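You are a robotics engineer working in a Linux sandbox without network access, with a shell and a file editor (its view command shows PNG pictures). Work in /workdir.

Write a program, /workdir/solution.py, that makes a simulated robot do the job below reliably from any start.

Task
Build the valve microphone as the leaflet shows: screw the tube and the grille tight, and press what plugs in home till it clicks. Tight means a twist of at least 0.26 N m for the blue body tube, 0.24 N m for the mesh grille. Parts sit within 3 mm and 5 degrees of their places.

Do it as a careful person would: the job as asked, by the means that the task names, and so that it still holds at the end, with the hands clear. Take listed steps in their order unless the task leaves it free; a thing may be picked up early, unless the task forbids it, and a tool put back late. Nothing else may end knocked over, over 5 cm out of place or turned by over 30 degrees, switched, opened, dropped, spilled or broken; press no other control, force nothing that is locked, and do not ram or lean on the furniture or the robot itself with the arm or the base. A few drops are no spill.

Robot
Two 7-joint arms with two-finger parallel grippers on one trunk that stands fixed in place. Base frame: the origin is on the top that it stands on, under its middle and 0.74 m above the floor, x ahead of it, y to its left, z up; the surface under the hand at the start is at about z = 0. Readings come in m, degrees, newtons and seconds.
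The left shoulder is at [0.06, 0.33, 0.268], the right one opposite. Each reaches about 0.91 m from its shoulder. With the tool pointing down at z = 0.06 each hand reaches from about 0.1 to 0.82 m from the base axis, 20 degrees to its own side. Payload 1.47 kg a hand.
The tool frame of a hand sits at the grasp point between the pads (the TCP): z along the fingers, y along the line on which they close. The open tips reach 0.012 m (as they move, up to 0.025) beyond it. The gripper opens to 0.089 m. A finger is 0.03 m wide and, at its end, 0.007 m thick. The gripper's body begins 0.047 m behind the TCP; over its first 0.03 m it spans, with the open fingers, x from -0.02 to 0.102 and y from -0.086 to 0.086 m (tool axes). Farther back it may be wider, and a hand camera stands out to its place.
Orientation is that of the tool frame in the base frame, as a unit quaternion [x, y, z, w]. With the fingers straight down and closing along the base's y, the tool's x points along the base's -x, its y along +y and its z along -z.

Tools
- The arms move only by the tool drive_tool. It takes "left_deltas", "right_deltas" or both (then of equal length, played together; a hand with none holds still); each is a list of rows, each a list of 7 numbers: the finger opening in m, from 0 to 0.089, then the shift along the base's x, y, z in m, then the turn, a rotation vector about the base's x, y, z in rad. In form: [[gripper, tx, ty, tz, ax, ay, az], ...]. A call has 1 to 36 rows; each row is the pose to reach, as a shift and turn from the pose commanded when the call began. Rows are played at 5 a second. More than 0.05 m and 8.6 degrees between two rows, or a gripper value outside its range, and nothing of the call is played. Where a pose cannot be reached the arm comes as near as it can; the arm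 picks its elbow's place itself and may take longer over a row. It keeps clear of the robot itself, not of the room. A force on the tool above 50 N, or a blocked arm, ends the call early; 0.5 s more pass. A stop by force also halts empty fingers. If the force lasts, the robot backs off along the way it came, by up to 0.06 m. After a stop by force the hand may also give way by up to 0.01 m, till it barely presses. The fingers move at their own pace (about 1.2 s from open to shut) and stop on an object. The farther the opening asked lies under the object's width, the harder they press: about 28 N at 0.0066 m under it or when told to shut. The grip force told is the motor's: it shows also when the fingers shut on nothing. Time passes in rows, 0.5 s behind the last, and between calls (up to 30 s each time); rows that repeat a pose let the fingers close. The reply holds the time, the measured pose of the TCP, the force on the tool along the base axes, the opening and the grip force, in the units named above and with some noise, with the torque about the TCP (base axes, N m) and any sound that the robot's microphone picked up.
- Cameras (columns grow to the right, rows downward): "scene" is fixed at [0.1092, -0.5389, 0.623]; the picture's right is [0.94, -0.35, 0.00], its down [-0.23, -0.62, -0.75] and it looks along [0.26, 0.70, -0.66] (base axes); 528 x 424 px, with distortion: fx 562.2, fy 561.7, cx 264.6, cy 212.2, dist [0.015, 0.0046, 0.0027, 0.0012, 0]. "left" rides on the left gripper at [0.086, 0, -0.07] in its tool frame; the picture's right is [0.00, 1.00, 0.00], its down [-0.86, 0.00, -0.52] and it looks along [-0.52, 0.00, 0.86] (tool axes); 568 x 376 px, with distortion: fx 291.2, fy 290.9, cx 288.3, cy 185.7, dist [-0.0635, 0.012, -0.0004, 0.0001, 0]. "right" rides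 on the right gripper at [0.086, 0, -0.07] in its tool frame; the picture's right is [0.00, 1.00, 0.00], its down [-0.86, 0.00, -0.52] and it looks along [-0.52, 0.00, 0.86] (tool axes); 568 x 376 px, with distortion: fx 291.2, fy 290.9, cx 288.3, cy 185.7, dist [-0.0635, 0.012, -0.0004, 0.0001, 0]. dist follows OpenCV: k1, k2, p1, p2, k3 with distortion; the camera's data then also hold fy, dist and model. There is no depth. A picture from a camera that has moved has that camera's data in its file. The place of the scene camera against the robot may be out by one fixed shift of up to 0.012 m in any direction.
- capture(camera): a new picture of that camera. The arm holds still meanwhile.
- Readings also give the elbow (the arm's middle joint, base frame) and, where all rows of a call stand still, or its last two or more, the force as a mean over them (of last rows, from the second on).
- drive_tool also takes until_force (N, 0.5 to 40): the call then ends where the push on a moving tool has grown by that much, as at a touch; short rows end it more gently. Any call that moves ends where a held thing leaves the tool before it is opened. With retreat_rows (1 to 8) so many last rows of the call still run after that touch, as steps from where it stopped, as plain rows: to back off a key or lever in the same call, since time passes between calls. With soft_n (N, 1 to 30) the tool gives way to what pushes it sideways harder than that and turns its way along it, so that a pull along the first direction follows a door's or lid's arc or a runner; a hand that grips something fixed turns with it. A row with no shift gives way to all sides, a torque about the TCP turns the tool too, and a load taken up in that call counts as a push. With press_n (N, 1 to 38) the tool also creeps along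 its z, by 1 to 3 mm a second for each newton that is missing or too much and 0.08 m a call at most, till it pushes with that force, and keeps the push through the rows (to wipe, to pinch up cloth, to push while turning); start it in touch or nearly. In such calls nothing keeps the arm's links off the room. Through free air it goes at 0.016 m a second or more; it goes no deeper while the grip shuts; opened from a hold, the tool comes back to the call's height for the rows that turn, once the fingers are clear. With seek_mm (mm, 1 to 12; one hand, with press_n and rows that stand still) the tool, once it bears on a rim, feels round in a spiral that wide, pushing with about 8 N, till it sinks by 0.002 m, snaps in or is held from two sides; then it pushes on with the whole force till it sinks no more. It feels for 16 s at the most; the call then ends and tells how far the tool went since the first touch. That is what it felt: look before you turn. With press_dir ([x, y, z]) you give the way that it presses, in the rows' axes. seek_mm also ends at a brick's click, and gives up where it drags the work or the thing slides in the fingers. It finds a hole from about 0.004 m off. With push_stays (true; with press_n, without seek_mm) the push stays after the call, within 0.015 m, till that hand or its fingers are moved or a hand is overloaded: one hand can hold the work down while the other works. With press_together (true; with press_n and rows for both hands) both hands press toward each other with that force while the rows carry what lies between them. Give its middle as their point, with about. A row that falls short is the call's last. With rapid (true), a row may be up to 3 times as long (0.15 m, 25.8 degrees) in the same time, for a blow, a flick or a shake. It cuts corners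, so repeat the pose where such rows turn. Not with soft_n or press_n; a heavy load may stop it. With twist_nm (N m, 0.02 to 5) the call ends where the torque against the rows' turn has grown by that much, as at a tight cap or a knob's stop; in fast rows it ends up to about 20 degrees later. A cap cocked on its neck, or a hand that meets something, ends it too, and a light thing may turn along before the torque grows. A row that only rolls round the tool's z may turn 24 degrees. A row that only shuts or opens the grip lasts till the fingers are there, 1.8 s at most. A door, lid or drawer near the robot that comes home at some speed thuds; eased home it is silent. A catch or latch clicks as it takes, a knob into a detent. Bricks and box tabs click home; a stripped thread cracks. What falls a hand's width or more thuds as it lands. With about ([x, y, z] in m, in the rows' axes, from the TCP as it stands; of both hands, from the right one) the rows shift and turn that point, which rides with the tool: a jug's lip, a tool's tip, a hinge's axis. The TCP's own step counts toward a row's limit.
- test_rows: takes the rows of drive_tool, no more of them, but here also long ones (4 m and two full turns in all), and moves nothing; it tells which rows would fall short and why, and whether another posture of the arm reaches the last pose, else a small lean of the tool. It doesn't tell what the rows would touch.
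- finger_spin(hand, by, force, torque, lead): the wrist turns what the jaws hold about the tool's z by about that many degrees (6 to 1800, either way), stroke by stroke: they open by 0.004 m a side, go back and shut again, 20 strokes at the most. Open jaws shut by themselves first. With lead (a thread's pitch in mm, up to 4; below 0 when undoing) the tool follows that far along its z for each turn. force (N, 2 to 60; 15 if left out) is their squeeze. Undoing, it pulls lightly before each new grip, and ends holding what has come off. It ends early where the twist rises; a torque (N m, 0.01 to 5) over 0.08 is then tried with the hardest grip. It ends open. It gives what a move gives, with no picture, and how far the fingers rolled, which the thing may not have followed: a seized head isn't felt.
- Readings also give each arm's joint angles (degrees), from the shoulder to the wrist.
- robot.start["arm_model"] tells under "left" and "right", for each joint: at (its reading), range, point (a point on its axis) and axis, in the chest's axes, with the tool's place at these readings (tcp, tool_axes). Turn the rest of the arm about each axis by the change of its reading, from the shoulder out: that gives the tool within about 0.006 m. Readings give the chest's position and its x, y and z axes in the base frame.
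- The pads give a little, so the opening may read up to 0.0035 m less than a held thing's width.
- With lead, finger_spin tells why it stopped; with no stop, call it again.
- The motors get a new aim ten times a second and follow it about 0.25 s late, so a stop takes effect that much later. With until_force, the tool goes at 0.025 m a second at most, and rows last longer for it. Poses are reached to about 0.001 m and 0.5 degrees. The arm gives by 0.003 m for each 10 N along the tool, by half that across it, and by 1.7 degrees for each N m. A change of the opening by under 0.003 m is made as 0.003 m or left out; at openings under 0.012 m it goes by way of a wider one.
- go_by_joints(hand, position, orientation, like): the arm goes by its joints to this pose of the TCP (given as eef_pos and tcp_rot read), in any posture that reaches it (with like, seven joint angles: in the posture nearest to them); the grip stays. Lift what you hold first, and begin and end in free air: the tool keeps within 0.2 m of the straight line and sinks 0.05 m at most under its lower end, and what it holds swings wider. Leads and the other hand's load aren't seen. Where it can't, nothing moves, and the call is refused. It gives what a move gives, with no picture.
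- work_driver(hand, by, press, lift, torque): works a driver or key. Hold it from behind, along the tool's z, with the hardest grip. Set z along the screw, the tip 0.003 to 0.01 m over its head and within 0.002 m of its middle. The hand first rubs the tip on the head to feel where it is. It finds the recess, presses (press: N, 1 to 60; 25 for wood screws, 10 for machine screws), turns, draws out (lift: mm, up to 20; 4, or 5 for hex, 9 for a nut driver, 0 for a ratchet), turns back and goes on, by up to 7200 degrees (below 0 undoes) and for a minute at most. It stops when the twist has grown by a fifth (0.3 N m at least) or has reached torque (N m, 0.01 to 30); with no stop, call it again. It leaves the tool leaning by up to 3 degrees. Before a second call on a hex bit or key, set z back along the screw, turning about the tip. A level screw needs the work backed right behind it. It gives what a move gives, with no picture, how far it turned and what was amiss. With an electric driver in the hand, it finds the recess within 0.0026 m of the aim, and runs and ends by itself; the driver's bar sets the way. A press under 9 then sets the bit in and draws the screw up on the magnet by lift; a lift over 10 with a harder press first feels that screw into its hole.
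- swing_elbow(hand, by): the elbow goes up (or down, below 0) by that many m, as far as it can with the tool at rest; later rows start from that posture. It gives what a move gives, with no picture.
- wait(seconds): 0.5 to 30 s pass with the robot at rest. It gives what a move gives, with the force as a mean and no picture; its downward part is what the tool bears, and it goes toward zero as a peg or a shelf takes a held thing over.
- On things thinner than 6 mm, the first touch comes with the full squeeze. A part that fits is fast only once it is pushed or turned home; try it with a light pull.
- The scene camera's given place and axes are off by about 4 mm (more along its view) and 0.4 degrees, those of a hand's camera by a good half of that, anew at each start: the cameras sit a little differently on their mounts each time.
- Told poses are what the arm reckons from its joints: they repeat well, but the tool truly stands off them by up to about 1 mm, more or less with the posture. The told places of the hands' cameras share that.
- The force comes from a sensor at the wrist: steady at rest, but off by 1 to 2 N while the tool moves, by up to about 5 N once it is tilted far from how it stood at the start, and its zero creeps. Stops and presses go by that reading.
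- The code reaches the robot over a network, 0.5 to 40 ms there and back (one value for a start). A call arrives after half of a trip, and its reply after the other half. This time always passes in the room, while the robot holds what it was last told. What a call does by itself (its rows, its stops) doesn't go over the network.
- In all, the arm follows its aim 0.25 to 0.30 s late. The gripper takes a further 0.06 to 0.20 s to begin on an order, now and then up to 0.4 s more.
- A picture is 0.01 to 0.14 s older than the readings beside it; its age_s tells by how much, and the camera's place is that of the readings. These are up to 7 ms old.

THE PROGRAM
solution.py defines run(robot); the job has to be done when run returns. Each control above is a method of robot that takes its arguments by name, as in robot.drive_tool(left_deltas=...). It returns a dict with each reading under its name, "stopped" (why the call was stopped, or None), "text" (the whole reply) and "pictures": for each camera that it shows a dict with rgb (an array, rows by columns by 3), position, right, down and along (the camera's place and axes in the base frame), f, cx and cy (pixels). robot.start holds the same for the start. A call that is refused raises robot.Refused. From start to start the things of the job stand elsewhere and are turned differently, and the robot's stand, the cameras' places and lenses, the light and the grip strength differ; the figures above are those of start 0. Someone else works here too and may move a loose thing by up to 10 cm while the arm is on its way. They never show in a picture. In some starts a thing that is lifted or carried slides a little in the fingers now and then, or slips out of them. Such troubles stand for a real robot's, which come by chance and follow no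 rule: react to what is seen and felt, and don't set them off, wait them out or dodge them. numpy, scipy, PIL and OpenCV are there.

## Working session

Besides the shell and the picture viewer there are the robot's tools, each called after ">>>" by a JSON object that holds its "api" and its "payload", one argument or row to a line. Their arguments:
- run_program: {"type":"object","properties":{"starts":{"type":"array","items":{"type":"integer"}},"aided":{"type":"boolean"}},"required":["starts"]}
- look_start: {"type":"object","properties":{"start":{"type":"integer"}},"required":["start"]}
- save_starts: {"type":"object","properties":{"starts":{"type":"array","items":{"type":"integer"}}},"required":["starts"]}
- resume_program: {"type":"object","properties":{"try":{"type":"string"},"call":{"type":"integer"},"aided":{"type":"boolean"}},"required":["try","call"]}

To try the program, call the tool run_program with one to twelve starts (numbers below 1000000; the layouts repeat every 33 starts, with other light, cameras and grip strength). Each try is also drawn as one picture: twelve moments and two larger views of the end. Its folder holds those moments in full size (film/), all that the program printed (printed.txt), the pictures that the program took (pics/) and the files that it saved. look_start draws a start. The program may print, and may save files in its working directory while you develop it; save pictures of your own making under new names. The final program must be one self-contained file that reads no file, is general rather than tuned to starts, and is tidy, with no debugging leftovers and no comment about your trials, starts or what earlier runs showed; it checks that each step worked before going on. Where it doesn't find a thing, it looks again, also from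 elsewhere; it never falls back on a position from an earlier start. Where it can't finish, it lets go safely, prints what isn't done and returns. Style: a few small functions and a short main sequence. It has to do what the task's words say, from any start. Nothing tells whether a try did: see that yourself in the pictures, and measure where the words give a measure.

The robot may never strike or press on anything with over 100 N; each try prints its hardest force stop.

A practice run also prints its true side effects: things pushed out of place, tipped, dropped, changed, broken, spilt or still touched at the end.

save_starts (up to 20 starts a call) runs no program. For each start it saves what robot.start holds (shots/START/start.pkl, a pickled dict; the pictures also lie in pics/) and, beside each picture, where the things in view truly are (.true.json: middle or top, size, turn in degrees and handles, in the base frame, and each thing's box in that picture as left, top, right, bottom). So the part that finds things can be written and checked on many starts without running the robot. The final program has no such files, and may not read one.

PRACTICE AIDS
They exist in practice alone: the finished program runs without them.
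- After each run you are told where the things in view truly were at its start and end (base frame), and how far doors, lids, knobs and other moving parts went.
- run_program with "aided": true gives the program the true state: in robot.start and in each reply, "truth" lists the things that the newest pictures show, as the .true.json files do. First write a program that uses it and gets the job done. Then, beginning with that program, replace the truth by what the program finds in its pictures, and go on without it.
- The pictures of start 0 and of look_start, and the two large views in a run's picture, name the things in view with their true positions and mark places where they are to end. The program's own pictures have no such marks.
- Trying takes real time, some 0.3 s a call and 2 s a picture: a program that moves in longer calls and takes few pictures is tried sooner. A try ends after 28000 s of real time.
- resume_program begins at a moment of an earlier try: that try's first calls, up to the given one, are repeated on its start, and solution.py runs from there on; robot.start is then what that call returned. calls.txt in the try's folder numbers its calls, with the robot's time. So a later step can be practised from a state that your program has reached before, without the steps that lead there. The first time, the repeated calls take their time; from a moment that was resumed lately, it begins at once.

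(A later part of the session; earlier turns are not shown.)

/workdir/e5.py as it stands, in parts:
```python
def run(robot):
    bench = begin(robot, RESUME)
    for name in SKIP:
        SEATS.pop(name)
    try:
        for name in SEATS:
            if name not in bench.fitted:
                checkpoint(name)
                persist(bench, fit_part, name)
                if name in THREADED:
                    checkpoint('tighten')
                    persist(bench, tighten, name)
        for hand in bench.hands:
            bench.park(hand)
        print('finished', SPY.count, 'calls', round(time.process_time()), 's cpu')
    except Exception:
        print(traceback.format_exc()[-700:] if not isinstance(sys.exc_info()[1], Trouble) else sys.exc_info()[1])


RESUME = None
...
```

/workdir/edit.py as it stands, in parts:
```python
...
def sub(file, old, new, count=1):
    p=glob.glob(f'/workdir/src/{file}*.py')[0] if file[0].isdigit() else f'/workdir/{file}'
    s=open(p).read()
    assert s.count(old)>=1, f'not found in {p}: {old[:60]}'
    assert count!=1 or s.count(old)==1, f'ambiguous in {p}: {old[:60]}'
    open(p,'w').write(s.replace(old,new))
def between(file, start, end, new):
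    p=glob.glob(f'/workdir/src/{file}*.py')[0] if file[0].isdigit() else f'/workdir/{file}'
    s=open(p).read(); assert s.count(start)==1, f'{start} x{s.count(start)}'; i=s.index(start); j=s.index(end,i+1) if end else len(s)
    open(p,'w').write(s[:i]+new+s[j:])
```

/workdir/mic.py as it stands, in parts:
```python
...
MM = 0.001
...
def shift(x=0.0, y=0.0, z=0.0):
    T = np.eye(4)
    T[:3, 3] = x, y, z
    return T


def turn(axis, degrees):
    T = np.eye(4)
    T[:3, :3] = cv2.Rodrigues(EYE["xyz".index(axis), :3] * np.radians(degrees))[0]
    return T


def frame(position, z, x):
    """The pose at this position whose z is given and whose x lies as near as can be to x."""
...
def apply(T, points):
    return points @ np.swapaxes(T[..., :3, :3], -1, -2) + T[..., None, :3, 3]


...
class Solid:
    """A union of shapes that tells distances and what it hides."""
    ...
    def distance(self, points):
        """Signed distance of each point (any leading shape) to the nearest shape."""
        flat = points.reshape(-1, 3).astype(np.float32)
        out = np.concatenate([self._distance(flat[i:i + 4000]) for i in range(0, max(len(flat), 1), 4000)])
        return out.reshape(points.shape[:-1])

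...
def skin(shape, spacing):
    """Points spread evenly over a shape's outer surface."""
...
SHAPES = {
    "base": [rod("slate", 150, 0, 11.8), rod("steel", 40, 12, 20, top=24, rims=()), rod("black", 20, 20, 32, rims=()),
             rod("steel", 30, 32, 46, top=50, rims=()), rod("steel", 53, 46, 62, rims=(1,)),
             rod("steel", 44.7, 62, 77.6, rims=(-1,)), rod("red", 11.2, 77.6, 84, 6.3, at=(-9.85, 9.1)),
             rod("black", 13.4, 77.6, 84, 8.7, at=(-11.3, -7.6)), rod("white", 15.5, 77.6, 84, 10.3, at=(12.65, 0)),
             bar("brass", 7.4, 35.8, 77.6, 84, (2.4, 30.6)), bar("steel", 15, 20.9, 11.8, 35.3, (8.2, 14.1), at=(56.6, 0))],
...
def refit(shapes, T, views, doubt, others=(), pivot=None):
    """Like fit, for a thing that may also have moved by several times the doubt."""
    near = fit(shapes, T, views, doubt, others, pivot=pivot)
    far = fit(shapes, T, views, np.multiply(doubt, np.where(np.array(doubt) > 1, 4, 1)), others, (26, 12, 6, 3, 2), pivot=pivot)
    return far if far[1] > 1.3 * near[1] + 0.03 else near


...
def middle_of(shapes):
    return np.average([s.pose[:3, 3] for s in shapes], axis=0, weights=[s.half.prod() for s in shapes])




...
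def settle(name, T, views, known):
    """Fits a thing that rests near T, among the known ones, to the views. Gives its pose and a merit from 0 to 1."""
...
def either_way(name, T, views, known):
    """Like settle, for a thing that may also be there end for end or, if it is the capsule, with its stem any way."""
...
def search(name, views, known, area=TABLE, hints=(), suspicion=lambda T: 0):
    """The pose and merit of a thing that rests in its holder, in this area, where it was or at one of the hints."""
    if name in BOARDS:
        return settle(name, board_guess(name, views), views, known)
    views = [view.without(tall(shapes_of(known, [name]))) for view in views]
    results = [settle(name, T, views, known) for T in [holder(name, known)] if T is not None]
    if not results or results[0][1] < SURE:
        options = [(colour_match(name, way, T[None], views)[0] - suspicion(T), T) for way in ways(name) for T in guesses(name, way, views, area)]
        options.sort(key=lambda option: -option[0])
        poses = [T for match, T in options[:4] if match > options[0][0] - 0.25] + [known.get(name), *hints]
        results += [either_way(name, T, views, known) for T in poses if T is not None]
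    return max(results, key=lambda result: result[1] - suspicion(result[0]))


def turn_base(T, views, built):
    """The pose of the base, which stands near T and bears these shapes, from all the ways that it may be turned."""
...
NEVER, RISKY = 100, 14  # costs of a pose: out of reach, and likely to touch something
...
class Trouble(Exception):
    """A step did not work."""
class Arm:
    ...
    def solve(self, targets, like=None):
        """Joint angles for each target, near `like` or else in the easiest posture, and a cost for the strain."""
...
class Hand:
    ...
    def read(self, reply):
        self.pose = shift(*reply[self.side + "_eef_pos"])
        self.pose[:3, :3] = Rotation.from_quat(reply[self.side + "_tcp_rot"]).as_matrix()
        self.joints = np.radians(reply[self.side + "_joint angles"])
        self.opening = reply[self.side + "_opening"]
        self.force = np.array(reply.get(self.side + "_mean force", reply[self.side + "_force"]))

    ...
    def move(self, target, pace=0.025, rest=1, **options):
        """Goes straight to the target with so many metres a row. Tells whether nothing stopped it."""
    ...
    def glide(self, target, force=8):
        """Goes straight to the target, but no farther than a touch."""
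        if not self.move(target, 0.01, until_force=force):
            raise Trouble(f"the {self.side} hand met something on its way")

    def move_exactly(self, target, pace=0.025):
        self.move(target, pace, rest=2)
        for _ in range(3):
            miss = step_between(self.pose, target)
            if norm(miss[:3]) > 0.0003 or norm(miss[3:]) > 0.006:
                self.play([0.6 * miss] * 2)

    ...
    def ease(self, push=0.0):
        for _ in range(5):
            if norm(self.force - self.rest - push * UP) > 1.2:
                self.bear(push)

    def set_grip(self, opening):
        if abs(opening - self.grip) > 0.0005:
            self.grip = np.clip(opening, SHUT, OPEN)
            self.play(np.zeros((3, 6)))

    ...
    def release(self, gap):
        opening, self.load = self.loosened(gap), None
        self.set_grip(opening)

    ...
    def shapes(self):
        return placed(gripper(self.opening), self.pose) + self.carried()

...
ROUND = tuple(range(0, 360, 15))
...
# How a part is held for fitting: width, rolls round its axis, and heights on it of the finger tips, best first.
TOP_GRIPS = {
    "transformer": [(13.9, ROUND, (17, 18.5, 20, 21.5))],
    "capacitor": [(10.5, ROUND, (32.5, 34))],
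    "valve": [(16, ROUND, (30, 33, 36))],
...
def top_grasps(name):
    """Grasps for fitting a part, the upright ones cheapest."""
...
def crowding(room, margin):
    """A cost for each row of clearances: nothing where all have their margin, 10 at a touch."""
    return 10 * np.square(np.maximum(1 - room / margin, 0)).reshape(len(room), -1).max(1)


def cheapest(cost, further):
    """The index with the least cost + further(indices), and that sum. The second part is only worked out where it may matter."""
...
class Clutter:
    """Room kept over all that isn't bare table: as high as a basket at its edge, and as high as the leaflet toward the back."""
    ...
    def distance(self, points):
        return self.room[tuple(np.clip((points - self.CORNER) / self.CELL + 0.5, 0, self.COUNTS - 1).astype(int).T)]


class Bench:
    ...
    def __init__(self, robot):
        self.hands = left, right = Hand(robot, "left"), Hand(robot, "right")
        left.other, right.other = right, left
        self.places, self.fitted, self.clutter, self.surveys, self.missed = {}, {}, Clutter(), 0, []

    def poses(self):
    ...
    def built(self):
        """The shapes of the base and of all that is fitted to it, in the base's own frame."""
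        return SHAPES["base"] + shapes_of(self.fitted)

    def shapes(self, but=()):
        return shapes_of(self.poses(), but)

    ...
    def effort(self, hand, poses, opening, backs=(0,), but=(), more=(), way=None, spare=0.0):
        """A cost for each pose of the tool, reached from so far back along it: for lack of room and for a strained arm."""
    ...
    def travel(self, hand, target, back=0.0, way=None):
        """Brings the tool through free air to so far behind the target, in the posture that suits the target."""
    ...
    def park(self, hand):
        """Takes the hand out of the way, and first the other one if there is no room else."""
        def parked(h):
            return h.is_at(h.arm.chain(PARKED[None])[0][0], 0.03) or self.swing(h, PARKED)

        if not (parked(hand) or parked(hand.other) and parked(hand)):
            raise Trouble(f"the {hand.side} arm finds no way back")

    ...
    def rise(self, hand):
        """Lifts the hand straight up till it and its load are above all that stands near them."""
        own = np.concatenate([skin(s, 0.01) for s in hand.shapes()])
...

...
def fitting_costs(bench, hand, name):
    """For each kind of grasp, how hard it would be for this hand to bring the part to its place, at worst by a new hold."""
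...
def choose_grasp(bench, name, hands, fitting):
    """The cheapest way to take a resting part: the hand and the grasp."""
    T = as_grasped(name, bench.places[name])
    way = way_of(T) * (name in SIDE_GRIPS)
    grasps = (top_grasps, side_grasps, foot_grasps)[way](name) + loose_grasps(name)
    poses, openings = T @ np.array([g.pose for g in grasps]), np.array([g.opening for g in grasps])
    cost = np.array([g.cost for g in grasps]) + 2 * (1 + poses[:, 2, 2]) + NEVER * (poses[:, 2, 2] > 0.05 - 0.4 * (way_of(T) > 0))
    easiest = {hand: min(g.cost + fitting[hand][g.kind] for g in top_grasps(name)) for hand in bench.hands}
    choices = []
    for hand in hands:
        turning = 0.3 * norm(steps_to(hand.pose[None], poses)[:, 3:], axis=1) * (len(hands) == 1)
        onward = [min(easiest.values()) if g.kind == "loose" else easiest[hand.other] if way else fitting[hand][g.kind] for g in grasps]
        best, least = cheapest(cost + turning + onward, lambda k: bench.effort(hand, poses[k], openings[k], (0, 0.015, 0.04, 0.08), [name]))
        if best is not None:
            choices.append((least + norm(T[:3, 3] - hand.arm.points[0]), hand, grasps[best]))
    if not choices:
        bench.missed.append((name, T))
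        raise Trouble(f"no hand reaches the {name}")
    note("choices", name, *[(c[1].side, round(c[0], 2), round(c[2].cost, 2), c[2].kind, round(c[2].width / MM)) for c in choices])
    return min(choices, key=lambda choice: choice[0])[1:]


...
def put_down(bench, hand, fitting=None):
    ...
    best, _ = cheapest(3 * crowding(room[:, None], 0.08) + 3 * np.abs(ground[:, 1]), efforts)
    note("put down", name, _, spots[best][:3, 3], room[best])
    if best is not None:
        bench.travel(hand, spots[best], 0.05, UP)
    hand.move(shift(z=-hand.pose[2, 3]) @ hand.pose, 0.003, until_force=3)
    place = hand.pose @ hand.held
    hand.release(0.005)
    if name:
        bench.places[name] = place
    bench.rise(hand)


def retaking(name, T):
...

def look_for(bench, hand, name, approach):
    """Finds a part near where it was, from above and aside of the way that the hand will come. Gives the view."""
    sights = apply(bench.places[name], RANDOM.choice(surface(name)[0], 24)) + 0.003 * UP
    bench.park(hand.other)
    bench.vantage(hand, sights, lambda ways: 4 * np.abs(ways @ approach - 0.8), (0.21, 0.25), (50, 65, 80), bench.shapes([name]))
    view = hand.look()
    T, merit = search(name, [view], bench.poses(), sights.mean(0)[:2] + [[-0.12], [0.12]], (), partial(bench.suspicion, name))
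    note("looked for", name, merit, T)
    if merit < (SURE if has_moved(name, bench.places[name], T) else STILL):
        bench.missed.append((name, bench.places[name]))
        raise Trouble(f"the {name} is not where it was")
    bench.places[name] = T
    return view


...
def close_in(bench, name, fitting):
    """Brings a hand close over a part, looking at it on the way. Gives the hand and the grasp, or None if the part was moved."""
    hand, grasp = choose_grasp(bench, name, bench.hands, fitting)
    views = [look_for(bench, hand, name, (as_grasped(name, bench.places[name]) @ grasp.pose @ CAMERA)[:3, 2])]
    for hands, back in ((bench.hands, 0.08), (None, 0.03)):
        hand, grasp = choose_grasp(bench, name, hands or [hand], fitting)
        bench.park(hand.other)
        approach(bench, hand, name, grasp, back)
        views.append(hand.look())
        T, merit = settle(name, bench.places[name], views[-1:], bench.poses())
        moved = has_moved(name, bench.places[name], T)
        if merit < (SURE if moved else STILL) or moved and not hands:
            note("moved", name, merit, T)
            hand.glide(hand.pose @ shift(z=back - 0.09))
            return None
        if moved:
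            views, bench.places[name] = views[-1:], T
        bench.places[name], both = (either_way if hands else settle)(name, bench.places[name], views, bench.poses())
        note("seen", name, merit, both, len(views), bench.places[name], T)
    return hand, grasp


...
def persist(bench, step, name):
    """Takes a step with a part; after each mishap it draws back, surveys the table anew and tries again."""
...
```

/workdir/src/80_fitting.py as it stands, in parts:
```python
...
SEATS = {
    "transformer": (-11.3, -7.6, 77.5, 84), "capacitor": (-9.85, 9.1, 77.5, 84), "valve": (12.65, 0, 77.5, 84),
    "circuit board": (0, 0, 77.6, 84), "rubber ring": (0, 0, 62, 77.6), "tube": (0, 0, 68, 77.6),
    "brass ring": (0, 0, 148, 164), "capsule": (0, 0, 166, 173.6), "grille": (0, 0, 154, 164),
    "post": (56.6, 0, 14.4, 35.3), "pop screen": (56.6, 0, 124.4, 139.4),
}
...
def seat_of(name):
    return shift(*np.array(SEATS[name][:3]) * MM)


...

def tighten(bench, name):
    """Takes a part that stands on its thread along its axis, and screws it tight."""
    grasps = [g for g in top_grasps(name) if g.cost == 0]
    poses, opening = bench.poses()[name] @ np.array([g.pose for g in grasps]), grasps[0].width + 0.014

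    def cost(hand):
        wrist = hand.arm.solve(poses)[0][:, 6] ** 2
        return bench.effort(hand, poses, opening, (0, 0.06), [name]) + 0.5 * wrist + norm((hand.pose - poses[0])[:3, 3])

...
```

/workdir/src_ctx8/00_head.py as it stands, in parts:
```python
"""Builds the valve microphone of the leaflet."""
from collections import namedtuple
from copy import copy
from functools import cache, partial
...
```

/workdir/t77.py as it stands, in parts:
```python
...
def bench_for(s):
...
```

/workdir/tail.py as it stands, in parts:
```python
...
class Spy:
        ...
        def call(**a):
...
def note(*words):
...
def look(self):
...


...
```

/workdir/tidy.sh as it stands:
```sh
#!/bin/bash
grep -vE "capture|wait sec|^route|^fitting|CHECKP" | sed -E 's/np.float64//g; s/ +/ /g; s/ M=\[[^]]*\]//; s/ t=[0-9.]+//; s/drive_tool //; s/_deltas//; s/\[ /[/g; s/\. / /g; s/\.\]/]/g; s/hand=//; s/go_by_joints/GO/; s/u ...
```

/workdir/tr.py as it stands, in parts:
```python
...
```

```bash
cd /workdir && cat src/50_robot.py; grep -n '"base"' src/20_parts.py; grep -n -A6 'base' src/20_parts.py | head -30; export OMP_NUM_THREADS=1 OPENBLAS_NUM_THREADS=1; python t77.py
```

```text
# ---------------------------------------------------------------- the robot

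OPEN, SHUT = 0.089, 0.0
NEVER, RISKY = 100, 14  # costs of a pose: out of reach, and likely to touch something
STIFFNESS = np.array([1500, 1500, 1000, 1000, 1000, 800, 800])  # of the joints, in N m for each radian
FLANKS = np.array([[0, -0.09, -0.08], [0, 0.09, -0.08], [0.1, 0, -0.08]])  # what the robot keeps away from its shoulder
PAD_GIVE = 0.00008  # m for each newton


class Trouble(Exception):
    """A step did not work."""


class Arm:
    """The kinematics of one arm, for many postures at once. Angles are in radians."""

    def __init__(self, model, chest):
        self.at, self.limits = np.radians(model["at"]), np.radians(model["range"]).T
        self.limits[0, 1] = np.radians(-55)  # the upper arm isn't to lean far back into unseen room
        self.limits[1, 3], self.limits[:, 5] = np.radians(174), np.radians([-62, 159])  # nor the hand to fold close to the arm
        self.refused = np.zeros((0, 7))
        self.axes, self.points = unit(np.array(model["axis"])), np.array(model["point"]) + chest
        self.sense = np.sign(self.axes[0, 2])  # the left arm counts its rolling joints the other way
        self.tool = frame(np.array(model["tcp"]) + chest, model["tool_axes"][2], model["tool_axes"][0])

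    def chain(self, joints):
        """The tool's pose, and a point on each joint's axis with that axis."""
        steps = np.tile(EYE, (len(joints), 7, 1, 1))
        turns = Rotation.from_rotvec(((joints - self.at)[..., None] * self.axes).reshape(-1, 3))
        steps[..., :3, :3] = turns.as_matrix().reshape(-1, 7, 3, 3)
        steps[..., :3, 3] = self.points - (steps[..., :3, :3] @ self.points[..., None])[..., 0]
        for k in range(1, 7):
            steps[:, k] = steps[:, k - 1] @ steps[:, k]
        axes = (steps[..., :3, :3] @ self.axes[..., None])[..., 0]
        return steps[:, 6] @ self.tool, apply(steps, self.points[:, None])[:, :, 0], axes

    def balls(self, joints):
        """The middles of balls of 48 mm radius that make up the arm from the elbow to the gripper."""
        tool, points, axes = self.chain(joints)
        offsets = np.array([(0, -0.01), (0, 0.05), (0.06, 0.055), (0.12, 0.035), (0.18, 0), (0.25, 0), (0.32, 0)])
        forearm = points[:, 5, None] - offsets * [self.sense, 1] @ axes[:, 4:6]
        wrist = tool[:, None, :3, 3] - np.c_[[0.17, 0.215, 0.26]] * tool[:, None, :3, 2]
        return np.concatenate([points[:, 2:4], forearm, wrist], axis=1)

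    def give(self, joints, force):
        """The shift and turn by which the tool gives way to this force on it."""
        tool, points, axes = (x[0] for x in self.chain(joints[None]))
        J = np.c_[np.cross(axes, tool[:3, 3] - points), axes].T
        return J @ (force @ J[:3] / STIFFNESS) + np.r_[force, 0, 0, 0] * PAD_GIVE

    def limbs(self, joints):
        points = self.chain(joints[None])[1][0]
        return [rod("black", width, -60, norm(b - a) / MM + more, axes=frame(a, b - a, [0.5, 0.6, 0.7]))
                for a, b, width, more in zip(points[[1, 3, 4]], points[[3, 4, 6]], (190, 150, 130), (60, 60, 0))]

    def solve(self, targets, like=None):
        """Joint angles for each target, near `like` or else in the easiest posture, and a cost for the strain."""
        if like is not None:
            return self._descend(targets, np.broadcast_to(like, (len(targets), 7)), False)
        wrist = targets[:, :3, 3] - 0.15 * targets[:, :3, 2] - self.points[0]
        seeds = np.radians([[0, 10, 0, 120, 0, 50, 0], [-22, 5, 26, 150, 158, -25, 0], [22, 5, -26, 150, -158, -25, 0]])
        joints, targets = np.repeat(seeds, len(targets), axis=0), np.tile(targets, (len(seeds), 1, 1))
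        joints[:, 0] += np.tile(np.arctan2(wrist[:, 1], wrist[:, 0]) * self.sense, len(seeds))
        tool, _, axes = self.chain(joints)
        joints[:, 6] = (steps_to(tool, targets)[:, 3:] * axes[:, 6]).sum(1)
        joints, strain = self._descend(targets, joints, True)
        best = strain.reshape(len(seeds), -1).argmin(0) * len(wrist) + np.arange(len(wrist))
        return joints[best], strain[best]

    def shunned(self, joints):
        """From 0 to 1: how near each posture is to one that the robot refused."""
        return np.exp(-np.square((joints[..., None, :6] - self.refused[:, :6]) / 0.25).sum(-1)).max(-1, initial=0)

    def _descend(self, targets, joints, afresh):
        low, high = self.limits + np.radians([[3], [-3]])
        for k in range(40):
            tool, points, axes = self.chain(joints)
            miss = steps_to(tool, targets) * [1, 1, 1, 0.3, 0.3, 0.3]
            J = np.concatenate([np.cross(axes, tool[:, None, :3, 3] - points), 0.3 * axes], axis=2).transpose(0, 2, 1)
            bound = np.arange(7) < (6 if afresh and k < 12 else 7)
            crowding = (np.maximum(joints - high + 0.2, 0) - np.maximum(low + 0.2 - joints, 0)) * bound
            wish = -(crowding + joints * [0, 0, 0.2, 0, 0.03, 0, 0] * afresh) * (k < 32)
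            lack = miss[..., None] - J @ wish[..., None]
            shares = J.transpose(0, 2, 1) * np.exp(-100 * crowding ** 2)[..., None]
            step = wish + (shares @ np.linalg.solve(J @ shares + 2e-4 * np.eye(6), lack))[..., 0]
            joints = joints + step / np.maximum(1, np.abs(step).max(1, keepdims=True) / 0.4)
            joints = np.where(bound, np.clip(joints, low, high), (joints + np.pi) % (2 * np.pi) - np.pi)
        upper = np.stack([points[:, 1] - 0.1 * UP] + [points[:, 1] + share * (points[:, 2] - points[:, 1]) for share in (0, 0.3, 0.6)], 1)
        gap = norm(apply(tool, FLANKS)[:, :, None] - upper[:, None], axis=3).min((1, 2))
        strain = 40 * (crowding ** 2).sum(1) + joints ** 2 @ [0, 0, 0.3, 0, 0.25, 0, 0] + np.square((0.13 - gap).clip(0) / 0.012)
        strain += np.interp(joints[:, 5], (0.1, 0.4), (3.5, 0)) + 15 * self.shunned(joints)
        return joints, np.where(norm(miss, axis=1) < 0.0007, strain, NEVER)


def steps_to(poses, targets):
    turns = Rotation.from_matrix(targets[:, :3, :3] @ poses[:, :3, :3].transpose(0, 2, 1))
    return np.c_[targets[:, :3, 3] - poses[:, :3, 3], turns.as_rotvec()]


class Hand:
    """One arm with its gripper and camera: what it last read, what it holds, and its plain moves."""

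    def __init__(self, robot, side):
        self.robot, self.side, self.sign = robot, side, 1 if side == "left" else -1
        self.arm = Arm(robot.start["arm_model"][side], np.array(robot.start["chest position"]))
        self.cast, self.mount = colour_cast(robot.start["pictures"][side]), EYE
        self.grip, self.load, self.held, self.width, self.loose, self.other = OPEN, None, EYE, 0.0, False, None
        self.rest, self.clicked, self.aim, self.mishaps = np.zeros(3), False, EYE, []
        self.read(robot.start)
        self.route = np.tile(self.joints, (5, 1))

    def read(self, reply):
        self.pose = shift(*reply[self.side + "_eef_pos"])
        self.pose[:3, :3] = Rotation.from_quat(reply[self.side + "_tcp_rot"]).as_matrix()
        self.joints = np.radians(reply[self.side + "_joint angles"])
        self.opening = reply[self.side + "_opening"]
        self.force = np.array(reply.get(self.side + "_mean force", reply[self.side + "_force"]))

    def is_at(self, pose, within):
        return norm(step_between(self.pose, pose) * [1, 1, 1, 0.1, 0.1, 0.1]) < within

    def call(self, control, **arguments):
        reply = getattr(self.robot, control)(**arguments)
        self.read(reply)
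        self.other.read(reply)
        self.clicked |= "snap" in reply["text"]
        for hand in (self, self.other):
            if hand.load and (hand.opening < max(hand.width - 0.005, 0.001) or hand is self and "left the tool" in reply["text"]):
                name, hand.load = hand.load, None
                raise Trouble(f"the {name} slipped from the fingers")
        return reply

    def play(self, steps, **options):
        rows = [[float(self.grip)] + [float(x) for x in step] for step in steps]
        return self.call("drive_tool", **{self.side + "_deltas": rows}, **options)

    def move(self, target, pace=0.025, rest=1, **options):
        """Goes straight to the target with so many metres a row. Tells whether nothing stopped it."""
        while True:
            step = step_between(self.pose, target)
            count = int(max(norm(step[:3]) / pace, norm(step[3:]) / 0.12)) + 1
            shares = np.minimum(np.arange(1, count + rest + 1) / count, 1)[:36]
            reply = self.play(shares[:, None] * step, **options)
            if reply["stopped"] or shares[-1] == 1 or norm(step_between(self.pose, target)) > norm(step) - 0.005:
                return not reply["stopped"]

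    def glide(self, target, force=8):
        """Goes straight to the target, but no farther than a touch."""
        if not self.move(target, 0.01, until_force=force):
            raise Trouble(f"the {self.side} hand met something on its way")

    def move_exactly(self, target, pace=0.025):
        self.move(target, pace, rest=2)
        for _ in range(3):
            miss = step_between(self.pose, target)
            if norm(miss[:3]) > 0.0003 or norm(miss[3:]) > 0.006:
                self.play([0.6 * miss] * 2)

    def tare(self):
        self.call("wait", seconds=1)
        self.rest, self.clicked = self.force, False

    def push(self):
        """How hard the tool bears down."""
        return (self.force - self.rest)[2]

    def bear(self, push):
        """Moves the arm's aim so that the tool, staying where it is, comes nearer to pushing straight down that hard."""
        step = self.arm.give(self.joints, self.force - self.rest - push * UP)
        self.play([step / 2, step, step, step])

    def slide(self, push, x, y):
        """Shifts the tool sideways while it bears down that hard."""
        step = self.arm.give(self.joints, (self.push() - push) * UP) + [x, y, 0, 0, 0, 0]
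        self.play([step / 2, step, step, step])

    def ease(self, push=0.0):
        for _ in range(5):
            if norm(self.force - self.rest - push * UP) > 1.2:
                self.bear(push)

        if abs(opening - self.grip) > 0.0005:
            self.grip = np.clip(opening, SHUT, OPEN)
            self.play(np.zeros((3, 6)))

    def take(self, name, T, grasp):
        """Feels its way to a grasp on the part that lies at T, and closes. After a touch it leaves room for the fingers to close."""
        if not self.move(T @ grasp.pose, 0.002, until_force=3.5):
            growth = finger_tip(grasp.width) - finger_tip(self.opening)
            self.move(self.pose @ shift(z=-0.0005 - max(growth, 0)), 0.002)
        held = inv(self.pose) @ T
        self.set_grip(grasp.width + (0.002 if grasp.opening < grasp.width else -0.011))
        if not -0.004 < self.opening - grasp.width < 0.003:
            raise Trouble(f"the fingers did not close on the {name} as they should")
        self.load, self.held, self.width, self.loose = name, held, self.opening, grasp.kind == "loose"

    def loosened(self, gap):
        """The opening that leaves this gap between each finger and the load."""
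        return self.opening + 2 * gap * (-1 if self.load == "rubber ring" and not self.loose else 1)

    def release(self, gap):
        opening, self.load = self.loosened(gap), None
        self.set_grip(opening)

    def swing(self, joints):
        """Goes by the joints to this posture. Tells whether the robot took the order."""
        pose = self.arm.chain(joints[None])[0][0]
        try:
            reply = self.call("go_by_joints", hand=self.side, position=pose[:3, 3].tolist(), like=np.degrees(joints).tolist(),
                              orientation=Rotation.from_matrix(pose[:3, :3]).as_quat().tolist())
        except self.robot.Refused:
            self.arm.refused = np.r_[self.arm.refused, joints[None]]
            return False
        if reply["stopped"]:
            raise Trouble(f"the {self.side} arm was stopped on its way")
        return True

    def look(self):
        self.call("wait", seconds=0.5)
        picture = self.robot.capture(camera=self.side)["pictures"][self.side]
        return View(picture, self.pose @ CAMERA @ self.mount, placed(fingers(self.opening), self.pose), self.cast)

    def calibrate(self, views):
        """Finds how the camera truly sits on the hand from the finger tips in these views, and corrects the views."""
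        tips = [(v, v.fingers[:2], lambda x, v=v: inv(v.pose @ nudge(EYE, x)), v.fingers[2:]) for v in views]
        offset = nudge(EYE, align(tips, spans((2, 2, 4, 0, 0, 0.25)), (14, 6, 3, 2))[0])
        self.mount = self.mount @ offset
        for view in views:
            view.pose = view.pose @ offset
            view.blind = view.covered(view.fingers)

    def slack(self):
        """The pivot between the pads about which the load may shift and turn, and by how many mm and degrees."""
        points = apply(self.held, surface(self.load)[0])
        touch = np.exp(-Solid(fingers(self.opening)[:2]).distance(points).clip(0, 0.02) / MM)
        middle = touch @ points / touch.sum() * [1, 0, 1]
        if self.load in DISCS and abs(self.held[1, 0]) < 0.5:  # held by its rim, it may also roll
            return frame(middle, np.cross(self.held[:3, 0], [0, 1, 0]), self.held[:3, 0]), (1.5, 0.3, 1.5, 4, 4, 0.5)
        return shift(*middle), (1.5, 0.3, 1.5, 0.5, 4, 0.5)

    def outside(self):
        """Points on the gripper and its load, in the tool's frame."""
        points = cloud(round(self.opening / MM))[0]
        return np.r_[points, apply(self.held, surface(self.load)[0][::3])] if self.load else points

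    def carried(self):
        return placed(SHAPES.get(self.load, []), self.pose @ self.held)

    def shapes(self):
        return placed(gripper(self.opening), self.pose) + self.carried()

    def body(self):
        return self.shapes() + self.arm.limbs(self.joints)
6:    "base": [rod("slate", 150, 0, 11.8), rod("steel", 40, 12, 20, top=24, rims=()), rod("black", 20, 20, 32, rims=()),
6:    "base": [rod("slate", 150, 0, 11.8), rod("steel", 40, 12, 20, top=24, rims=()), rod("black", 20, 20, 32, rims=()),
7-             rod("steel", 30, 32, 46, top=50, rims=()), rod("steel", 53, 46, 62, rims=(1,)),
8-             rod("steel", 44.7, 62, 77.6, rims=(-1,)), rod("red", 11.2, 77.6, 84, 6.3, at=(-9.85, 9.1)),
9-             rod("black", 13.4, 77.6, 84, 8.7, at=(-11.3, -7.6)), rod("white", 15.5, 77.6, 84, 10.3, at=(12.65, 0)),
10-             bar("brass", 7.4, 35.8, 77.6, 84, (2.4, 30.6)), bar("steel", 15, 20.9, 11.8, 35.3, (8.2, 14.1), at=(56.6, 0))],
11-    "beige board": [bar("beige", 210, 210, 0, 9), bar("wood", 16, 40, 9, 21, at=(50, -60))]
12-    + [rod("wood", bore + 11, 9, 15, bore, at=(-60, y)) for bore, y in ((10.4, 60), (6.4, -7), (8.4, -67))],
0 [0.232, 0.176] 75.0 r=231 
1 [0.364, 0.062] 3.0 r=405 
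2 [0.27, 0.225] 172.0 r=235 
3 [0.224, -0.049] -34.0 r=413 
4 [0.265, 0.183] -80.0 r=252 
5 [0.263, 0.0] 121.0 r=388 
6 [0.295, -0.05] -90.0 r=447 
7 [0.318, -0.038] 177.0 r=449 
8 [0.33, 0.06] 90.0 r=382 
9 [0.279, -0.06] 97.0 r=447 
10 [0.279, 0.203] -89.0 r=253 
11 [0.285, -0.13] -166.0 r=512 
12 [0.273, 0.142] -1.0 r=284 
13 [0.206, -0.04] -5.0 r=398 
14 [0.25, -0.037] -24.0 r=413 
15 [0.239, -0.035] 68.0 r=406 
16 [0.365, -0.037] -17.0 r=477 
17 [0.292, -0.052] -88.0 r=447 
18 [0.359, -0.158] -23.0 r=572 
19 [0.245, 0.218] -95.0 r=216 post 14/6
20 [0.212, 0.221] 175.0 r=187 rubber ring 14/10; tube 14/10; grille 14/10
21 [0.275, -0.139] -93.0 r=516 
22 [0.256, -0.055] -136.0 r=432 
23 [0.204, -0.111] -171.0 r=464 rubber ring 10/14
24 [0.251, -0.039] 18.0 r=416 
25 [0.269, -0.065] -83.0 r=447 
26 [0.342, 0.049] -17.0 r=398 
27 [0.231, -0.038] 7.0 r=406 
28 [0.238, -0.058] -31.0 r=427 
29 [0.201, -0.073] 3.0 r=427 rubber ring 13/3
30 [0.218, 0.199] -150.0 r=205 valve 6/5
31 [0.204, 0.002] 111.0 r=358 
32 [0.208, 0.212] -173.0 r=189 rubber ring 14/10; tube 14/7; grille 14/7
```

```bash
cd /workdir && cat src/00_head.py && cat edit.py && cat > ed_a.py <<'EOF'
from edit import *
sub('00','from collections import namedtuple','from collections import namedtuple\nfrom copy import copy')
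sub('55','''TOP_GRIPS = {
''','''TOP_GRIPS = {
    "base": [(53, ROUND, (48, 52))],
''')
sub('60','''        self.places, self.fitted, self.clutter, self.surveys, self.missed = {}, {}, Clutter(), 0, []
''','''        self.places, self.fitted, self.clutter = {}, {}, Clutter()
        self.surveys, self.missed, self.set_down, self.slid = 0, [], [], False
''')
sub('70','''        onward = [min(easiest.values()) if g.kind == "loose" else easiest[hand.other] if way else fitting[hand][g.kind] for g in grasps]
''','''        detour = min(easiest.values()) + 4 * bench.set_down.count(name)
        onward = [detour if g.kind == "loose" else easiest[hand.other] if way else fitting[hand][g.kind] for g in grasps]
''')
sub('70','''        bench.places[name] = place
    bench.rise(hand)
''','''        bench.places[name] = place
        bench.set_down.append(name)
    bench.rise(hand)
''')
sub('70','''def look_for(bench, hand, name, approach):''','''def search_near(bench, name, views, reach):
    middle = apply(bench.places[name], middle_of(SHAPES[name])[None])[:, :2]
    return search(name, views, bench.poses(), middle + [[-reach], [reach]], (), partial(bench.suspicion, name))


def look_for(bench, hand, name, approach):''')
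sub('70','''    T, merit = search(name, [view], bench.poses(), sights.mean(0)[:2] + [[-0.12], [0.12]], (), partial(bench.suspicion, name))
''','''    T, merit = search_near(bench, name, [view], 0.12)
''')
sub('70','''        bench.places[name], both = (either_way if hands else settle)(name, bench.places[name], views, bench.poses())
''','''        bench.places[name], both = search_near(bench, name, views, 0.05) if hands else settle(name, bench.places[name], views, bench.poses())
''')
sub('40','''        poses = [T for match, T in options[:4] if match > options[0][0] - 0.25] + [known.get(name), *hints]
        results += [either_way(name, T, views, known) for T in poses if T is not None]
''','''        poses = [T for match, T in options[:4] if match > options[0][0] - 0.25]
        if name in known:  # it may lie as it did, or just have been pushed along
            push = (apply(poses[0], middle_of(SHAPES[name])[None]) - apply(known[name], middle_of(SHAPES[name])[None]))[0, :2]
            poses += [known[name]] + [shift(*push) @ known[name]] * int(norm(push) > 0.01)
        results += [either_way(name, T, views, known) for T in poses + list(hints)]
''')
between('80','def tighten(bench, name):','@@END@@','') if False else None
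s=open('src/80_fitting.py').read()
i=s.index('def tighten(bench, name):')
s=s[:i]+'''def straddle(bench, hand, grip, opening):
    """Brings the open fingers to a grip on the base or on what it bears, which is given in the base's frame."""
    bench.park(hand.other)
    hand.set_grip(opening)
    bench.travel(hand, bench.places["base"] @ grip, 0.06)
    find_base(bench, hand)
    hand.glide(bench.places["base"] @ grip)
    hand.move_exactly(bench.places["base"] @ grip)


def find_base(bench, hand):
    T, found = refit(bench.built(), bench.places["base"], [hand.look()], (1.5, 1.5, 0.3, 0, 0, 1.5))
    note("base", found, (T - bench.places["base"])[:3, 3] / MM, T)
    if found < 0.25:
        raise Trouble("the base or a part on it is not where it was")
    bench.places["base"] = T


def tighten(bench, name):
    """Takes a part that stands on its thread along its axis, and screws it tight."""
    grasps = [g for g in top_grasps(name) if g.cost == 0]
    poses, opening = bench.poses()[name] @ np.array([g.pose for g in grasps]), grasps[0].width + 0.014

    def cost(hand):
        wrist = hand.arm.solve(poses)[0][:, 6] ** 2
        return bench.effort(hand, poses, opening, (0, 0.06), [name]) + 0.5 * wrist + norm((hand.pose - poses[0])[:3, 3])

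    hand = min(bench.hands, key=lambda hand: cost(hand).min())
    straddle(bench, hand, bench.fitted[name] @ grasps[cost(hand).argmin()].pose, opening)
    for _ in range(3):
        reply = hand.call("finger_spin", hand=hand.side, by=1100, force=25, torque=0.34, lead=1.3)
        hand.grip = hand.opening
        if reply["stopped"]:
            break
    bench.rise(hand)
    hand.look()
    note("spun", name, bench.poses()[name]); note("base", bench.places["base"])
    if "rose to the torque" not in reply["text"]:
        raise Trouble(f"the {name} did not get tight")


def hardship(bench, T):
    """How hard the hardest part would be to fit if the base stood at this pose."""
    trial, costs = copy(bench), []
    trial.places, trial.fitted = {"base": T}, {}
    for name in SEATS:
        costs += [min(min(fitting_costs(trial, hand, name).values()) for hand in bench.hands)]
        trial.fitted[name] = seat_of(name)
    return max(costs)


def best_slide(bench):
    """The shift of the base that makes fitting easiest, and keeps its foot clear of all else."""
    things, foot = Solid(bench.shapes(["base"])), apply(bench.places["base"], skin(SHAPES["base"][0], 0.005))
    slides = np.array([turn("z", bearing) @ shift(x=length) @ turn("z", -bearing) for length in (0.02, 0.038) for bearing in range(-90, 91, 30)])
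    feet = apply(slides, foot).reshape(-1, 3)
    room = np.minimum(things.distance(feet), bench.clutter.distance(feet)).reshape(len(slides), -1)
    cost = 2 * crowding(room, 0.015) + 20 * norm(slides[:, :3, 3], axis=1)
    return slides[cheapest(cost, lambda k: [hardship(bench, slides[i] @ bench.places["base"]) for i in k])[0]]


def make_room(bench, name):
    """Slides the base a little, once at most, where it stands too close to the robot for some part to be fitted with ease."""
    if bench.slid or bench.surveys > 3 or hardship(bench, bench.places[name]) < 4:
        return
    slide, grasps = best_slide(bench), [g for g in top_grasps(name) if g.opening > g.width + 0.01]
    poses, opening = bench.places[name] @ np.array([g.pose for g in grasps]), grasps[0].opening
    costs = [bench.effort(hand, poses, opening, (0, 0.06)) + bench.effort(hand, slide @ poses, opening, (0, 0.06), [name])
             + [g.cost for g in grasps] for hand in bench.hands]
    side, best = np.unravel_index(np.argmin(costs), np.shape(costs))
    note("slide", slide[:2, 3] / MM, hardship(bench, slide @ bench.places[name]), np.min(costs, axis=1), grasps[best].kind)
    if costs[side][best] < NEVER:
        hand = bench.hands[side]
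        straddle(bench, hand, grasps[best].pose, opening)
        start, bench.slid = hand.pose, True
        hand.set_grip(grasps[best].width - 0.011)
        hand.move(slide @ start, 0.002, until_force=25)
        hand.release(0.006)
        bench.places[name] = shift(*(hand.pose - start)[:2, 3]) @ bench.places[name]
        bench.rise(hand)
        find_base(bench, hand)
'''
open('src/80_fitting.py','w').write(s)
sub('90','''    try:
        for name in SEATS:
            persist(bench, fit_part, name)''','''    try:
        persist(bench, make_room, "base")
        for name in SEATS:
            persist(bench, fit_part, name)''')
s=open('e5.py').read()
s=s.replace('''    try:
        for name in SEATS:''','''    try:
        if not bench.fitted and not RESUME:
            persist(bench, make_room, "base")
        for name in SEATS:''')
open('e5.py','w').write(s)
EOF
python ed_a.py && ./mk.sh e5.py && cat tail.py | head -80
```

```text
"""Builds the valve microphone of the leaflet."""
from collections import namedtuple
from copy import copy
from functools import cache, partial
from itertools import product

import cv2
import numpy as np
from numpy.linalg import inv, norm
from scipy.ndimage import distance_transform_edt, gaussian_filter
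from scipy.spatial import KDTree
from scipy.spatial.transform import Rotation

import glob
def sub(file, old, new, count=1):
    p=glob.glob(f'/workdir/src/{file}*.py')[0] if file[0].isdigit() else f'/workdir/{file}'
    s=open(p).read()
    assert s.count(old)>=1, f'not found in {p}: {old[:60]}'
    assert count!=1 or s.count(old)==1, f'ambiguous in {p}: {old[:60]}'
    open(p,'w').write(s.replace(old,new))
def between(file, start, end, new):
    p=glob.glob(f'/workdir/src/{file}*.py')[0] if file[0].isdigit() else f'/workdir/{file}'
    s=open(p).read(); assert s.count(start)==1, f'{start} x{s.count(start)}'; i=s.index(start); j=s.index(end,i+1) if end else len(s)
    open(p,'w').write(s[:i]+new+s[j:])


# ================================================================ development only
import sys, pickle, time, os, traceback, json
np.set_printoptions(precision=2, suppress=True, linewidth=200)
TN = {'transformer': 'copper transformer', 'capacitor': 'red capacitor', 'valve': 'glass valve', 'circuit board': 'circuit board', 'rubber ring': 'rubber ring', 'tube': 'blue body tube', 'brass ring': 'brass ring', 'capsule': 'gold capsule', 'grille': 'mesh grille', 'post': 'metal post', 'pop screen': 'pop screen', 'base': 'microphone base', 'beige board': 'beige parts board', 'purple board': 'purple parts board'}


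class Spy:
    def __init__(self, robot, count=0):
        self.robot, self.start, self.Refused, self.count, self.truth, self.time, self.pics = robot, robot.start, robot.Refused, count, {}, 0, 0
        self.log = open('log.txt', 'w')

    def say(self, text):
        self.log.write(text + '\n'); self.log.flush()

    def __getattr__(self, control):
        def call(**a):
            brief = {k: (f'{len(v)}x' + str(np.array(v[-1]) * [1e3, 1e3, 1e3, 1e3, 57.3, 57.3, 57.3]) if 'deltas' in k else np.array(v) if isinstance(v, list) else v) for k, v in a.items() if k not in ('orientation', 'like', 'position')}
            try:
                r = getattr(self.robot, control)(**a)
            except self.robot.Refused as e:
                self.say(f'  #{self.count} REFUSED {control} {a.get("hand")} {np.round(a.get("like", 0))}: {e}'); raise
            self.count += 1
            for t in r.get('truth', []):
                old, held = self.truth.get(t['name']), [TN[h.load] for h in BENCH.hands if h.load] + [TN.get(BENCH.next_part())] * any(h.load for h in BENCH.hands)
                if old and 'cassette' not in t['name'] and 'sock' not in t['name'] and t['name'] not in held and norm(np.subtract(old['centre'], t['centre'])) > 0.005:
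                    self.say(f'MOVED {t["name"]} {np.array(old["centre"]) * 1000} -> {np.array(t["centre"]) * 1000} by #{self.count}')
                self.truth[t['name']] = t
            if control == 'capture':
                self.say(f'  #{self.count} capture {a["camera"]}'); return r
            if control == 'test_rows':
                return r
            side = a.get('hand') or ('left' if 'left_deltas' in a else 'right')
            self.time = r['time']
            extra = [l for l in r['text'].split('\n') if not l.startswith(('left_', 'right_', 'chest', 'time', 'stops so far', 'head pan', 'hardest press')) and 'joints allow' not in l]
            self.say(f'  #{self.count} t={r["time"]:.1f} {control} ' + ' '.join(f'{k}={v}' for k, v in brief.items()) + f' -> p={np.array(r[side + "_eef_pos"]) * 1000} F={np.array(r.get(side + "_mean force", r[side + "_force"]))} M={np.array(r[side + "_torque"])} w={r[side + "_opening"] * 1000:.1f} g={r[side + "_finger_force"]} '
                     + (f'q={np.array(r[side + "_joint angles"]).round(0)} dq={np.abs(np.array(r[side + "_joint angles"]) - a["like"]).max():.0f} ' if control == 'go_by_joints' else '') + ' | '.join(extra))
            return r
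        return call


def centre_of(name, T):
    p = surface(name)[0]
    return apply(T, ((p.min(0) + p.max(0)) / 2)[None])[0]


def note(*words):
    out, name = [], next((w for w in words if isinstance(w, str) and w in SHAPES), None)
    for w in words:
        if isinstance(w, np.ndarray) and w.shape == (4, 4) and name:
            out.append(f'c={(centre_of(name, w) * 1000).round(1)} tilt={np.degrees(np.arccos(np.clip(w[2, 2], -1, 1))):.1f}')
        else:
            out.append(f'{w:.2f}' if isinstance(w, (float, np.floating)) else str(w))
    t = SPY.truth.get(TN.get(name))
    if t and any(isinstance(w, np.ndarray) and w.shape == (4, 4) for w in words):
        out.append(f'TRUE {np.array(t["centre"]) * 1000} tilt={t["tilt"]} yaw={t["yaw"]}')
    SPY.say(' '.join(out))


_look = Hand.look


def look(self):
    view = _look(self)
    pickle.dump(dict(rgb=np.uint8(view.rgb.clip(0, 255)), pose=view.pose, side=self.side, tool=self.pose, opening=self.opening, load=self.load, held=self.held, other=[tuple(s) for s in self.other.shapes()],
                     places=BENCH.poses(), truth=dict(SPY.truth), mount=self.mount, cast=self.cast, focal=view.focal, centre=view.centre, dist=view.dist), open(f'view{SPY.count:04d}.pkl', 'wb'))
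    return view


Hand.look = look


def checkpoint(label):
    state = dict(places=BENCH.places, fitted=BENCH.fitted, bare=BENCH.clutter.bare, count=SPY.count, start={k: v for k, v in FIRST.items() if k != 'truth'},
                 hands=[{k: v for k, v in h.__dict__.items() if k not in ('robot', 'other', 'arm')} for h in BENCH.hands])
    pickle.dump(state, open(f'state{SPY.count}.pkl', 'wb'))
    SPY.say(f'== CHECKPOINT {SPY.count} {label} cpu={time.process_time():.0f}')
```

```bash
cd /workdir && export OMP_NUM_THREADS=1 OPENBLAS_NUM_THREADS=1; cat > t80.py <<'EOF'
from t77 import *
import time
for s in (19,20,23,29,30,32):
    b,t=bench_for(s); t0=time.time()
    h=hardship(b,b.places['base']); S=best_slide(b)
    grasps=[g for g in top_grasps('base') if g.opening>g.width+0.01]
    poses=b.places['base']@np.array([g.pose for g in grasps]); o=grasps[0].opening
    costs=[b.effort(hand,poses,o,(0,0.06))+b.effort(hand,S@poses,o,(0,0.06),['base'])+[g.cost for g in grasps] for hand in b.hands]
    side,best=np.unravel_index(np.argmin(costs),np.shape(costs))
    print(s,round(h,1),(S[:2,3]*1000).round(),round(hardship(b,S@b.places['base']),1),np.min(costs,axis=1).round(1),grasps[best].kind,round(time.time()-t0,1),flush=True)
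EOF
python t80.py
```

```text
Traceback (most recent call last):
  File "/workdir/t80.py", line 5, in <module>
    h=hardship(b,b.places['base']); S=best_slide(b)
                                      ~~~~~~~~~~^^^
  File "/workdir/mic.py", line 1864, in best_slide
    things, foot = Solid(bench.shapes(["base"])), apply(bench.places["base"], skin(SHAPES["base"][0], 0.005))
                   ~~~~~^^^^^^^^^^^^^^^^^^^^^^^^
  File "/workdir/mic.py", line 94, in __init__
    self.axes = back[:, :3, :3].transpose(1, 0, 2).reshape(-1, 3)
                ~~~~^^^^^^^^^^^
IndexError: too many indices for array: array is 1-dimensional, but 3 were indexed
```

```bash
cd /workdir && export OMP_NUM_THREADS=1 OPENBLAS_NUM_THREADS=1; sed -i "s/b,t=bench_for(s); t0/b,t=bench_for(s); b.places['beige board']=shift(0.3,-0.6); t0/" t80.py; python t80.py
```

```text
19 5.7 [33. 19.] 2.5 [1.9 0. ] (53, 0) 26.6
20 10.4 [38.  0.] 0.1 [3.3 1.5] (53, -14) 27.6
23 9.7 [38.  0.] 0.3 [1.5 1.5] (53, -14) 28.7
29 3.5 [ 0. 20.] 0.2 [1.5 0.2] (53, 0) 27.9
30 5.2 [ 17. -10.] 0.1 [2.4 0.5] (53, 0) 27.9
32 9.9 [ 19. -33.] 0.1 [3.1 1.5] (53, 14) 28.8
```

```bash
cd /workdir && python tr.py 035_start4 5 TROUBLE 4 230 | ./tidy.sh 230; echo ------; python tr.py 035_start13 5 TROUBLE 6 230 | ./tidy.sh 230
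```

```text
----- 035_start4
vantage left 1.58 [0.09 0.02 0.19] 0.00
 #206 GO left -> p=[229.4 523.3 134.2] F=[0.3 -0.4 -0.1] w=54.8 g=0.0 q=[-34 -17 -12 149 -6 69 -140] dq=2 
 #207 GO left -> p=[249.6 544.5 127.1] F=[-0.2 -0.4 0.3] w=54.8 g=0.1 q=[-44 -4 -2 138 -4 74 -121] dq=2 
looked for capacitor 0.61 c=[279.7 456.2 6.7] tilt=93.4 TRUE [280 457 15] tilt=90 yaw=-106.0
TROUBLE no hand reaches the capacitor
----- 035_start4
found rubber ring 0.84 c=[377.4 498.9 9.7] tilt=13.4 TRUE [377 498 10] tilt=14 yaw=22.0
found brass ring 0.81 c=[242.2 24.2 12.1] tilt=0.3 TRUE [242 24 13] tilt=0 yaw=-149.0
found capsule 0.59 c=[198.7 -145.7 15 ] tilt=88.9 TRUE [198 -146 15] tilt=90 yaw=142.0
found capacitor 0.72 c=[279.1 457 4 ] tilt=99.7 TRUE [280 457 15] tilt=90 yaw=-106.0
found valve 0.64 c=[208 575.3 8.2] tilt=91.0 TRUE [207 576 8] tilt=90 yaw=-167.0
TROUBLE no hand reaches the capacitor
------
----- 035_start13
vantage left 1.54 [-0.05 -0.13 0.16] 0.00
 #68 GO left -> p=[282 160.3 121.9] F=[0.3 -0.3 0.1] w=25.5 g=0.1 q=[39 -22 -1 156 -2 54 -104] dq=0 
 #69 GO left -> p=[270 137.8 121.4] F=[0.5 -0.4 -0.1] w=25.5 g=0.1 q=[46 -24 1 159 -10 50 -56] dq=1 
looked for transformer 0.70 c=[268.7 149.3 6.9] tilt=90.8 TRUE [267 144 16] tilt=90 yaw=89.0
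TROUBLE no hand reaches the transformer
----- 035_start13
 #387 right=7x[42 1.34 -3.39 -50.4 0.02 0.53 0.06] uf=8 -> p=[328.5 167.5 63.8] F=[0.3 0.1 0.3] w=41.6 g=0.0 
seen circuit board 0.69 0.78 3 c=[332.7 145.7 13.2] tilt=86.1 c=[332.7 145.3 13.2] tilt=86.5 TRUE [333 146 13] tilt=86 yaw=8.0
 #390 right=2x[42 0.77 -1.23 -9.7 0.15 -0.38 0.03] uf=8 -> p=[329.7 165.7 54.2] F=[0 -0.1 0.3] w=41.6 g=0.1 
 #391 right=11x[42 -0 -0.74 -19.85 -0.19 -0.08 0.18] uf=3.5 -> p=[329.6 164.8 34 ] F=[0 -0.2 -0.1] w=41.6 g=0.0 
 #392 right=3x[19 0 0 0 0 0 0] -> p=[328.1 166.4 37.3] F=[-2.44 -1.1 4.6 ] w=19.2 g=1.4 
TROUBLE the fingers did not close on the circuit board as they should
----- 035_start13
 #452 right=7x[42 2.16 -2.99 -50.15 -0.32 1.08 0 ] uf=8 -> p=[334.2 168.8 63.9] F=[0.3 0.2 0.2] w=42.4 g=0.1 
seen circuit board 0.69 0.77 3 c=[334.6 146.8 13.6] tilt=85.3 c=[334.7 147 13.3] tilt=85.5 TRUE [335 147 13] tilt=86 yaw=4.0
 #455 right=2x[42 -0.67 -0.69 -9.67 -0.33 0.16 0.08] uf=8 -> p=[333.2 168.1 54.5] F=[0 0 0.2] w=42.4 g=0.1 
 #456 right=12x[42 0.23 -1.53 -20 0.17 -0.14 0.09] uf=3.5 -> p=[332.7 167.2 34.1] F=[0.3 0.4 0.4] w=42.4 g=0.1 
 #457 right=3x[19 0 0 0 0 0 0] -> p=[334.3 167.9 37.5] F=[0.79 -0.03 2.61] w=19.2 g=0.0 stopped in row 2 (right hand): the held thing left the tool
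TROUBLE the fingers did not close on the circuit board as they should
----- 035_start13
 #517 left=7x[42 1.12 -3.71 -50.14 0.01 -0 0.05] uf=8 -> p=[329.6 169.5 64.4] F=[-0.6 -0.7 0.3] w=42.4 g=0.1 
seen circuit board 0.71 0.75 3 c=[332.3 148.2 13.2] tilt=85.9 c=[332.4 148.3 13.2] tilt=85.9 TRUE [332 147 13] tilt=86 yaw=6.0
 #520 left=3x[42 -0.07 -0.53 -10.2 -0.1 -0.38 0.07] uf=8 -> p=[329.7 169.1 54.4] F=[-0.6 -0.5 0.4] w=42.4 g=0.1 
 #521 left=12x[42 0.13 -1.44 -20.05 -0.1 -0.38 0.07] uf=3.5 -> p=[329.6 168.1 34.1] F=[-0.6 -0.4 0.3] w=42.4 g=0.0 
 #522 left=3x[19 0 0 0 0 0 0] -> p=[331.6 167.5 38.3] F=[-5.13 0.33 8.53] w=18.7 g=0.1 stopped in row 1 (left hand): the held thing left the tool
TROUBLE the fingers did not close on the circuit board as they should
----- 035_start13
 #683 left=3x[22 0 0 0 0 0 0] -> p=[395.6 325 58.2] F=[-0.44 -0.58 0.05] w=22.1 g=0.1 
seen rubber ring 0.78 0.81 3 c=[409.3 300.4 9.3] tilt=12.1 c=[409.6 300.6 9 ] tilt=11.6 TRUE [409 300 9] tilt=12 yaw=91.0
 #686 left=3x[22 -2.19 -4.28 -8.74 0.23 1.48 7.65] uf=8 -> p=[392.9 320.2 49.7] F=[-0.2 -0.6 0.1] w=22.1 g=0.1 
 #687 left=12x[22 -1.1 -3.34 -19.79 -0.04 0.11 -0.25] uf=3.5 -> p=[392.3 317.1 29.7] F=[-0.3 -0.7 0 ] w=22.1 g=0.1 
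 #688 left=3x[0 0 0 0 0 0 0] -> p=[392.3 317.1 29.6] F=[-0.35 -0.58 0.05] w=9.1 g=27.7 
TROUBLE the fingers did not close on the rubber ring as they should
```

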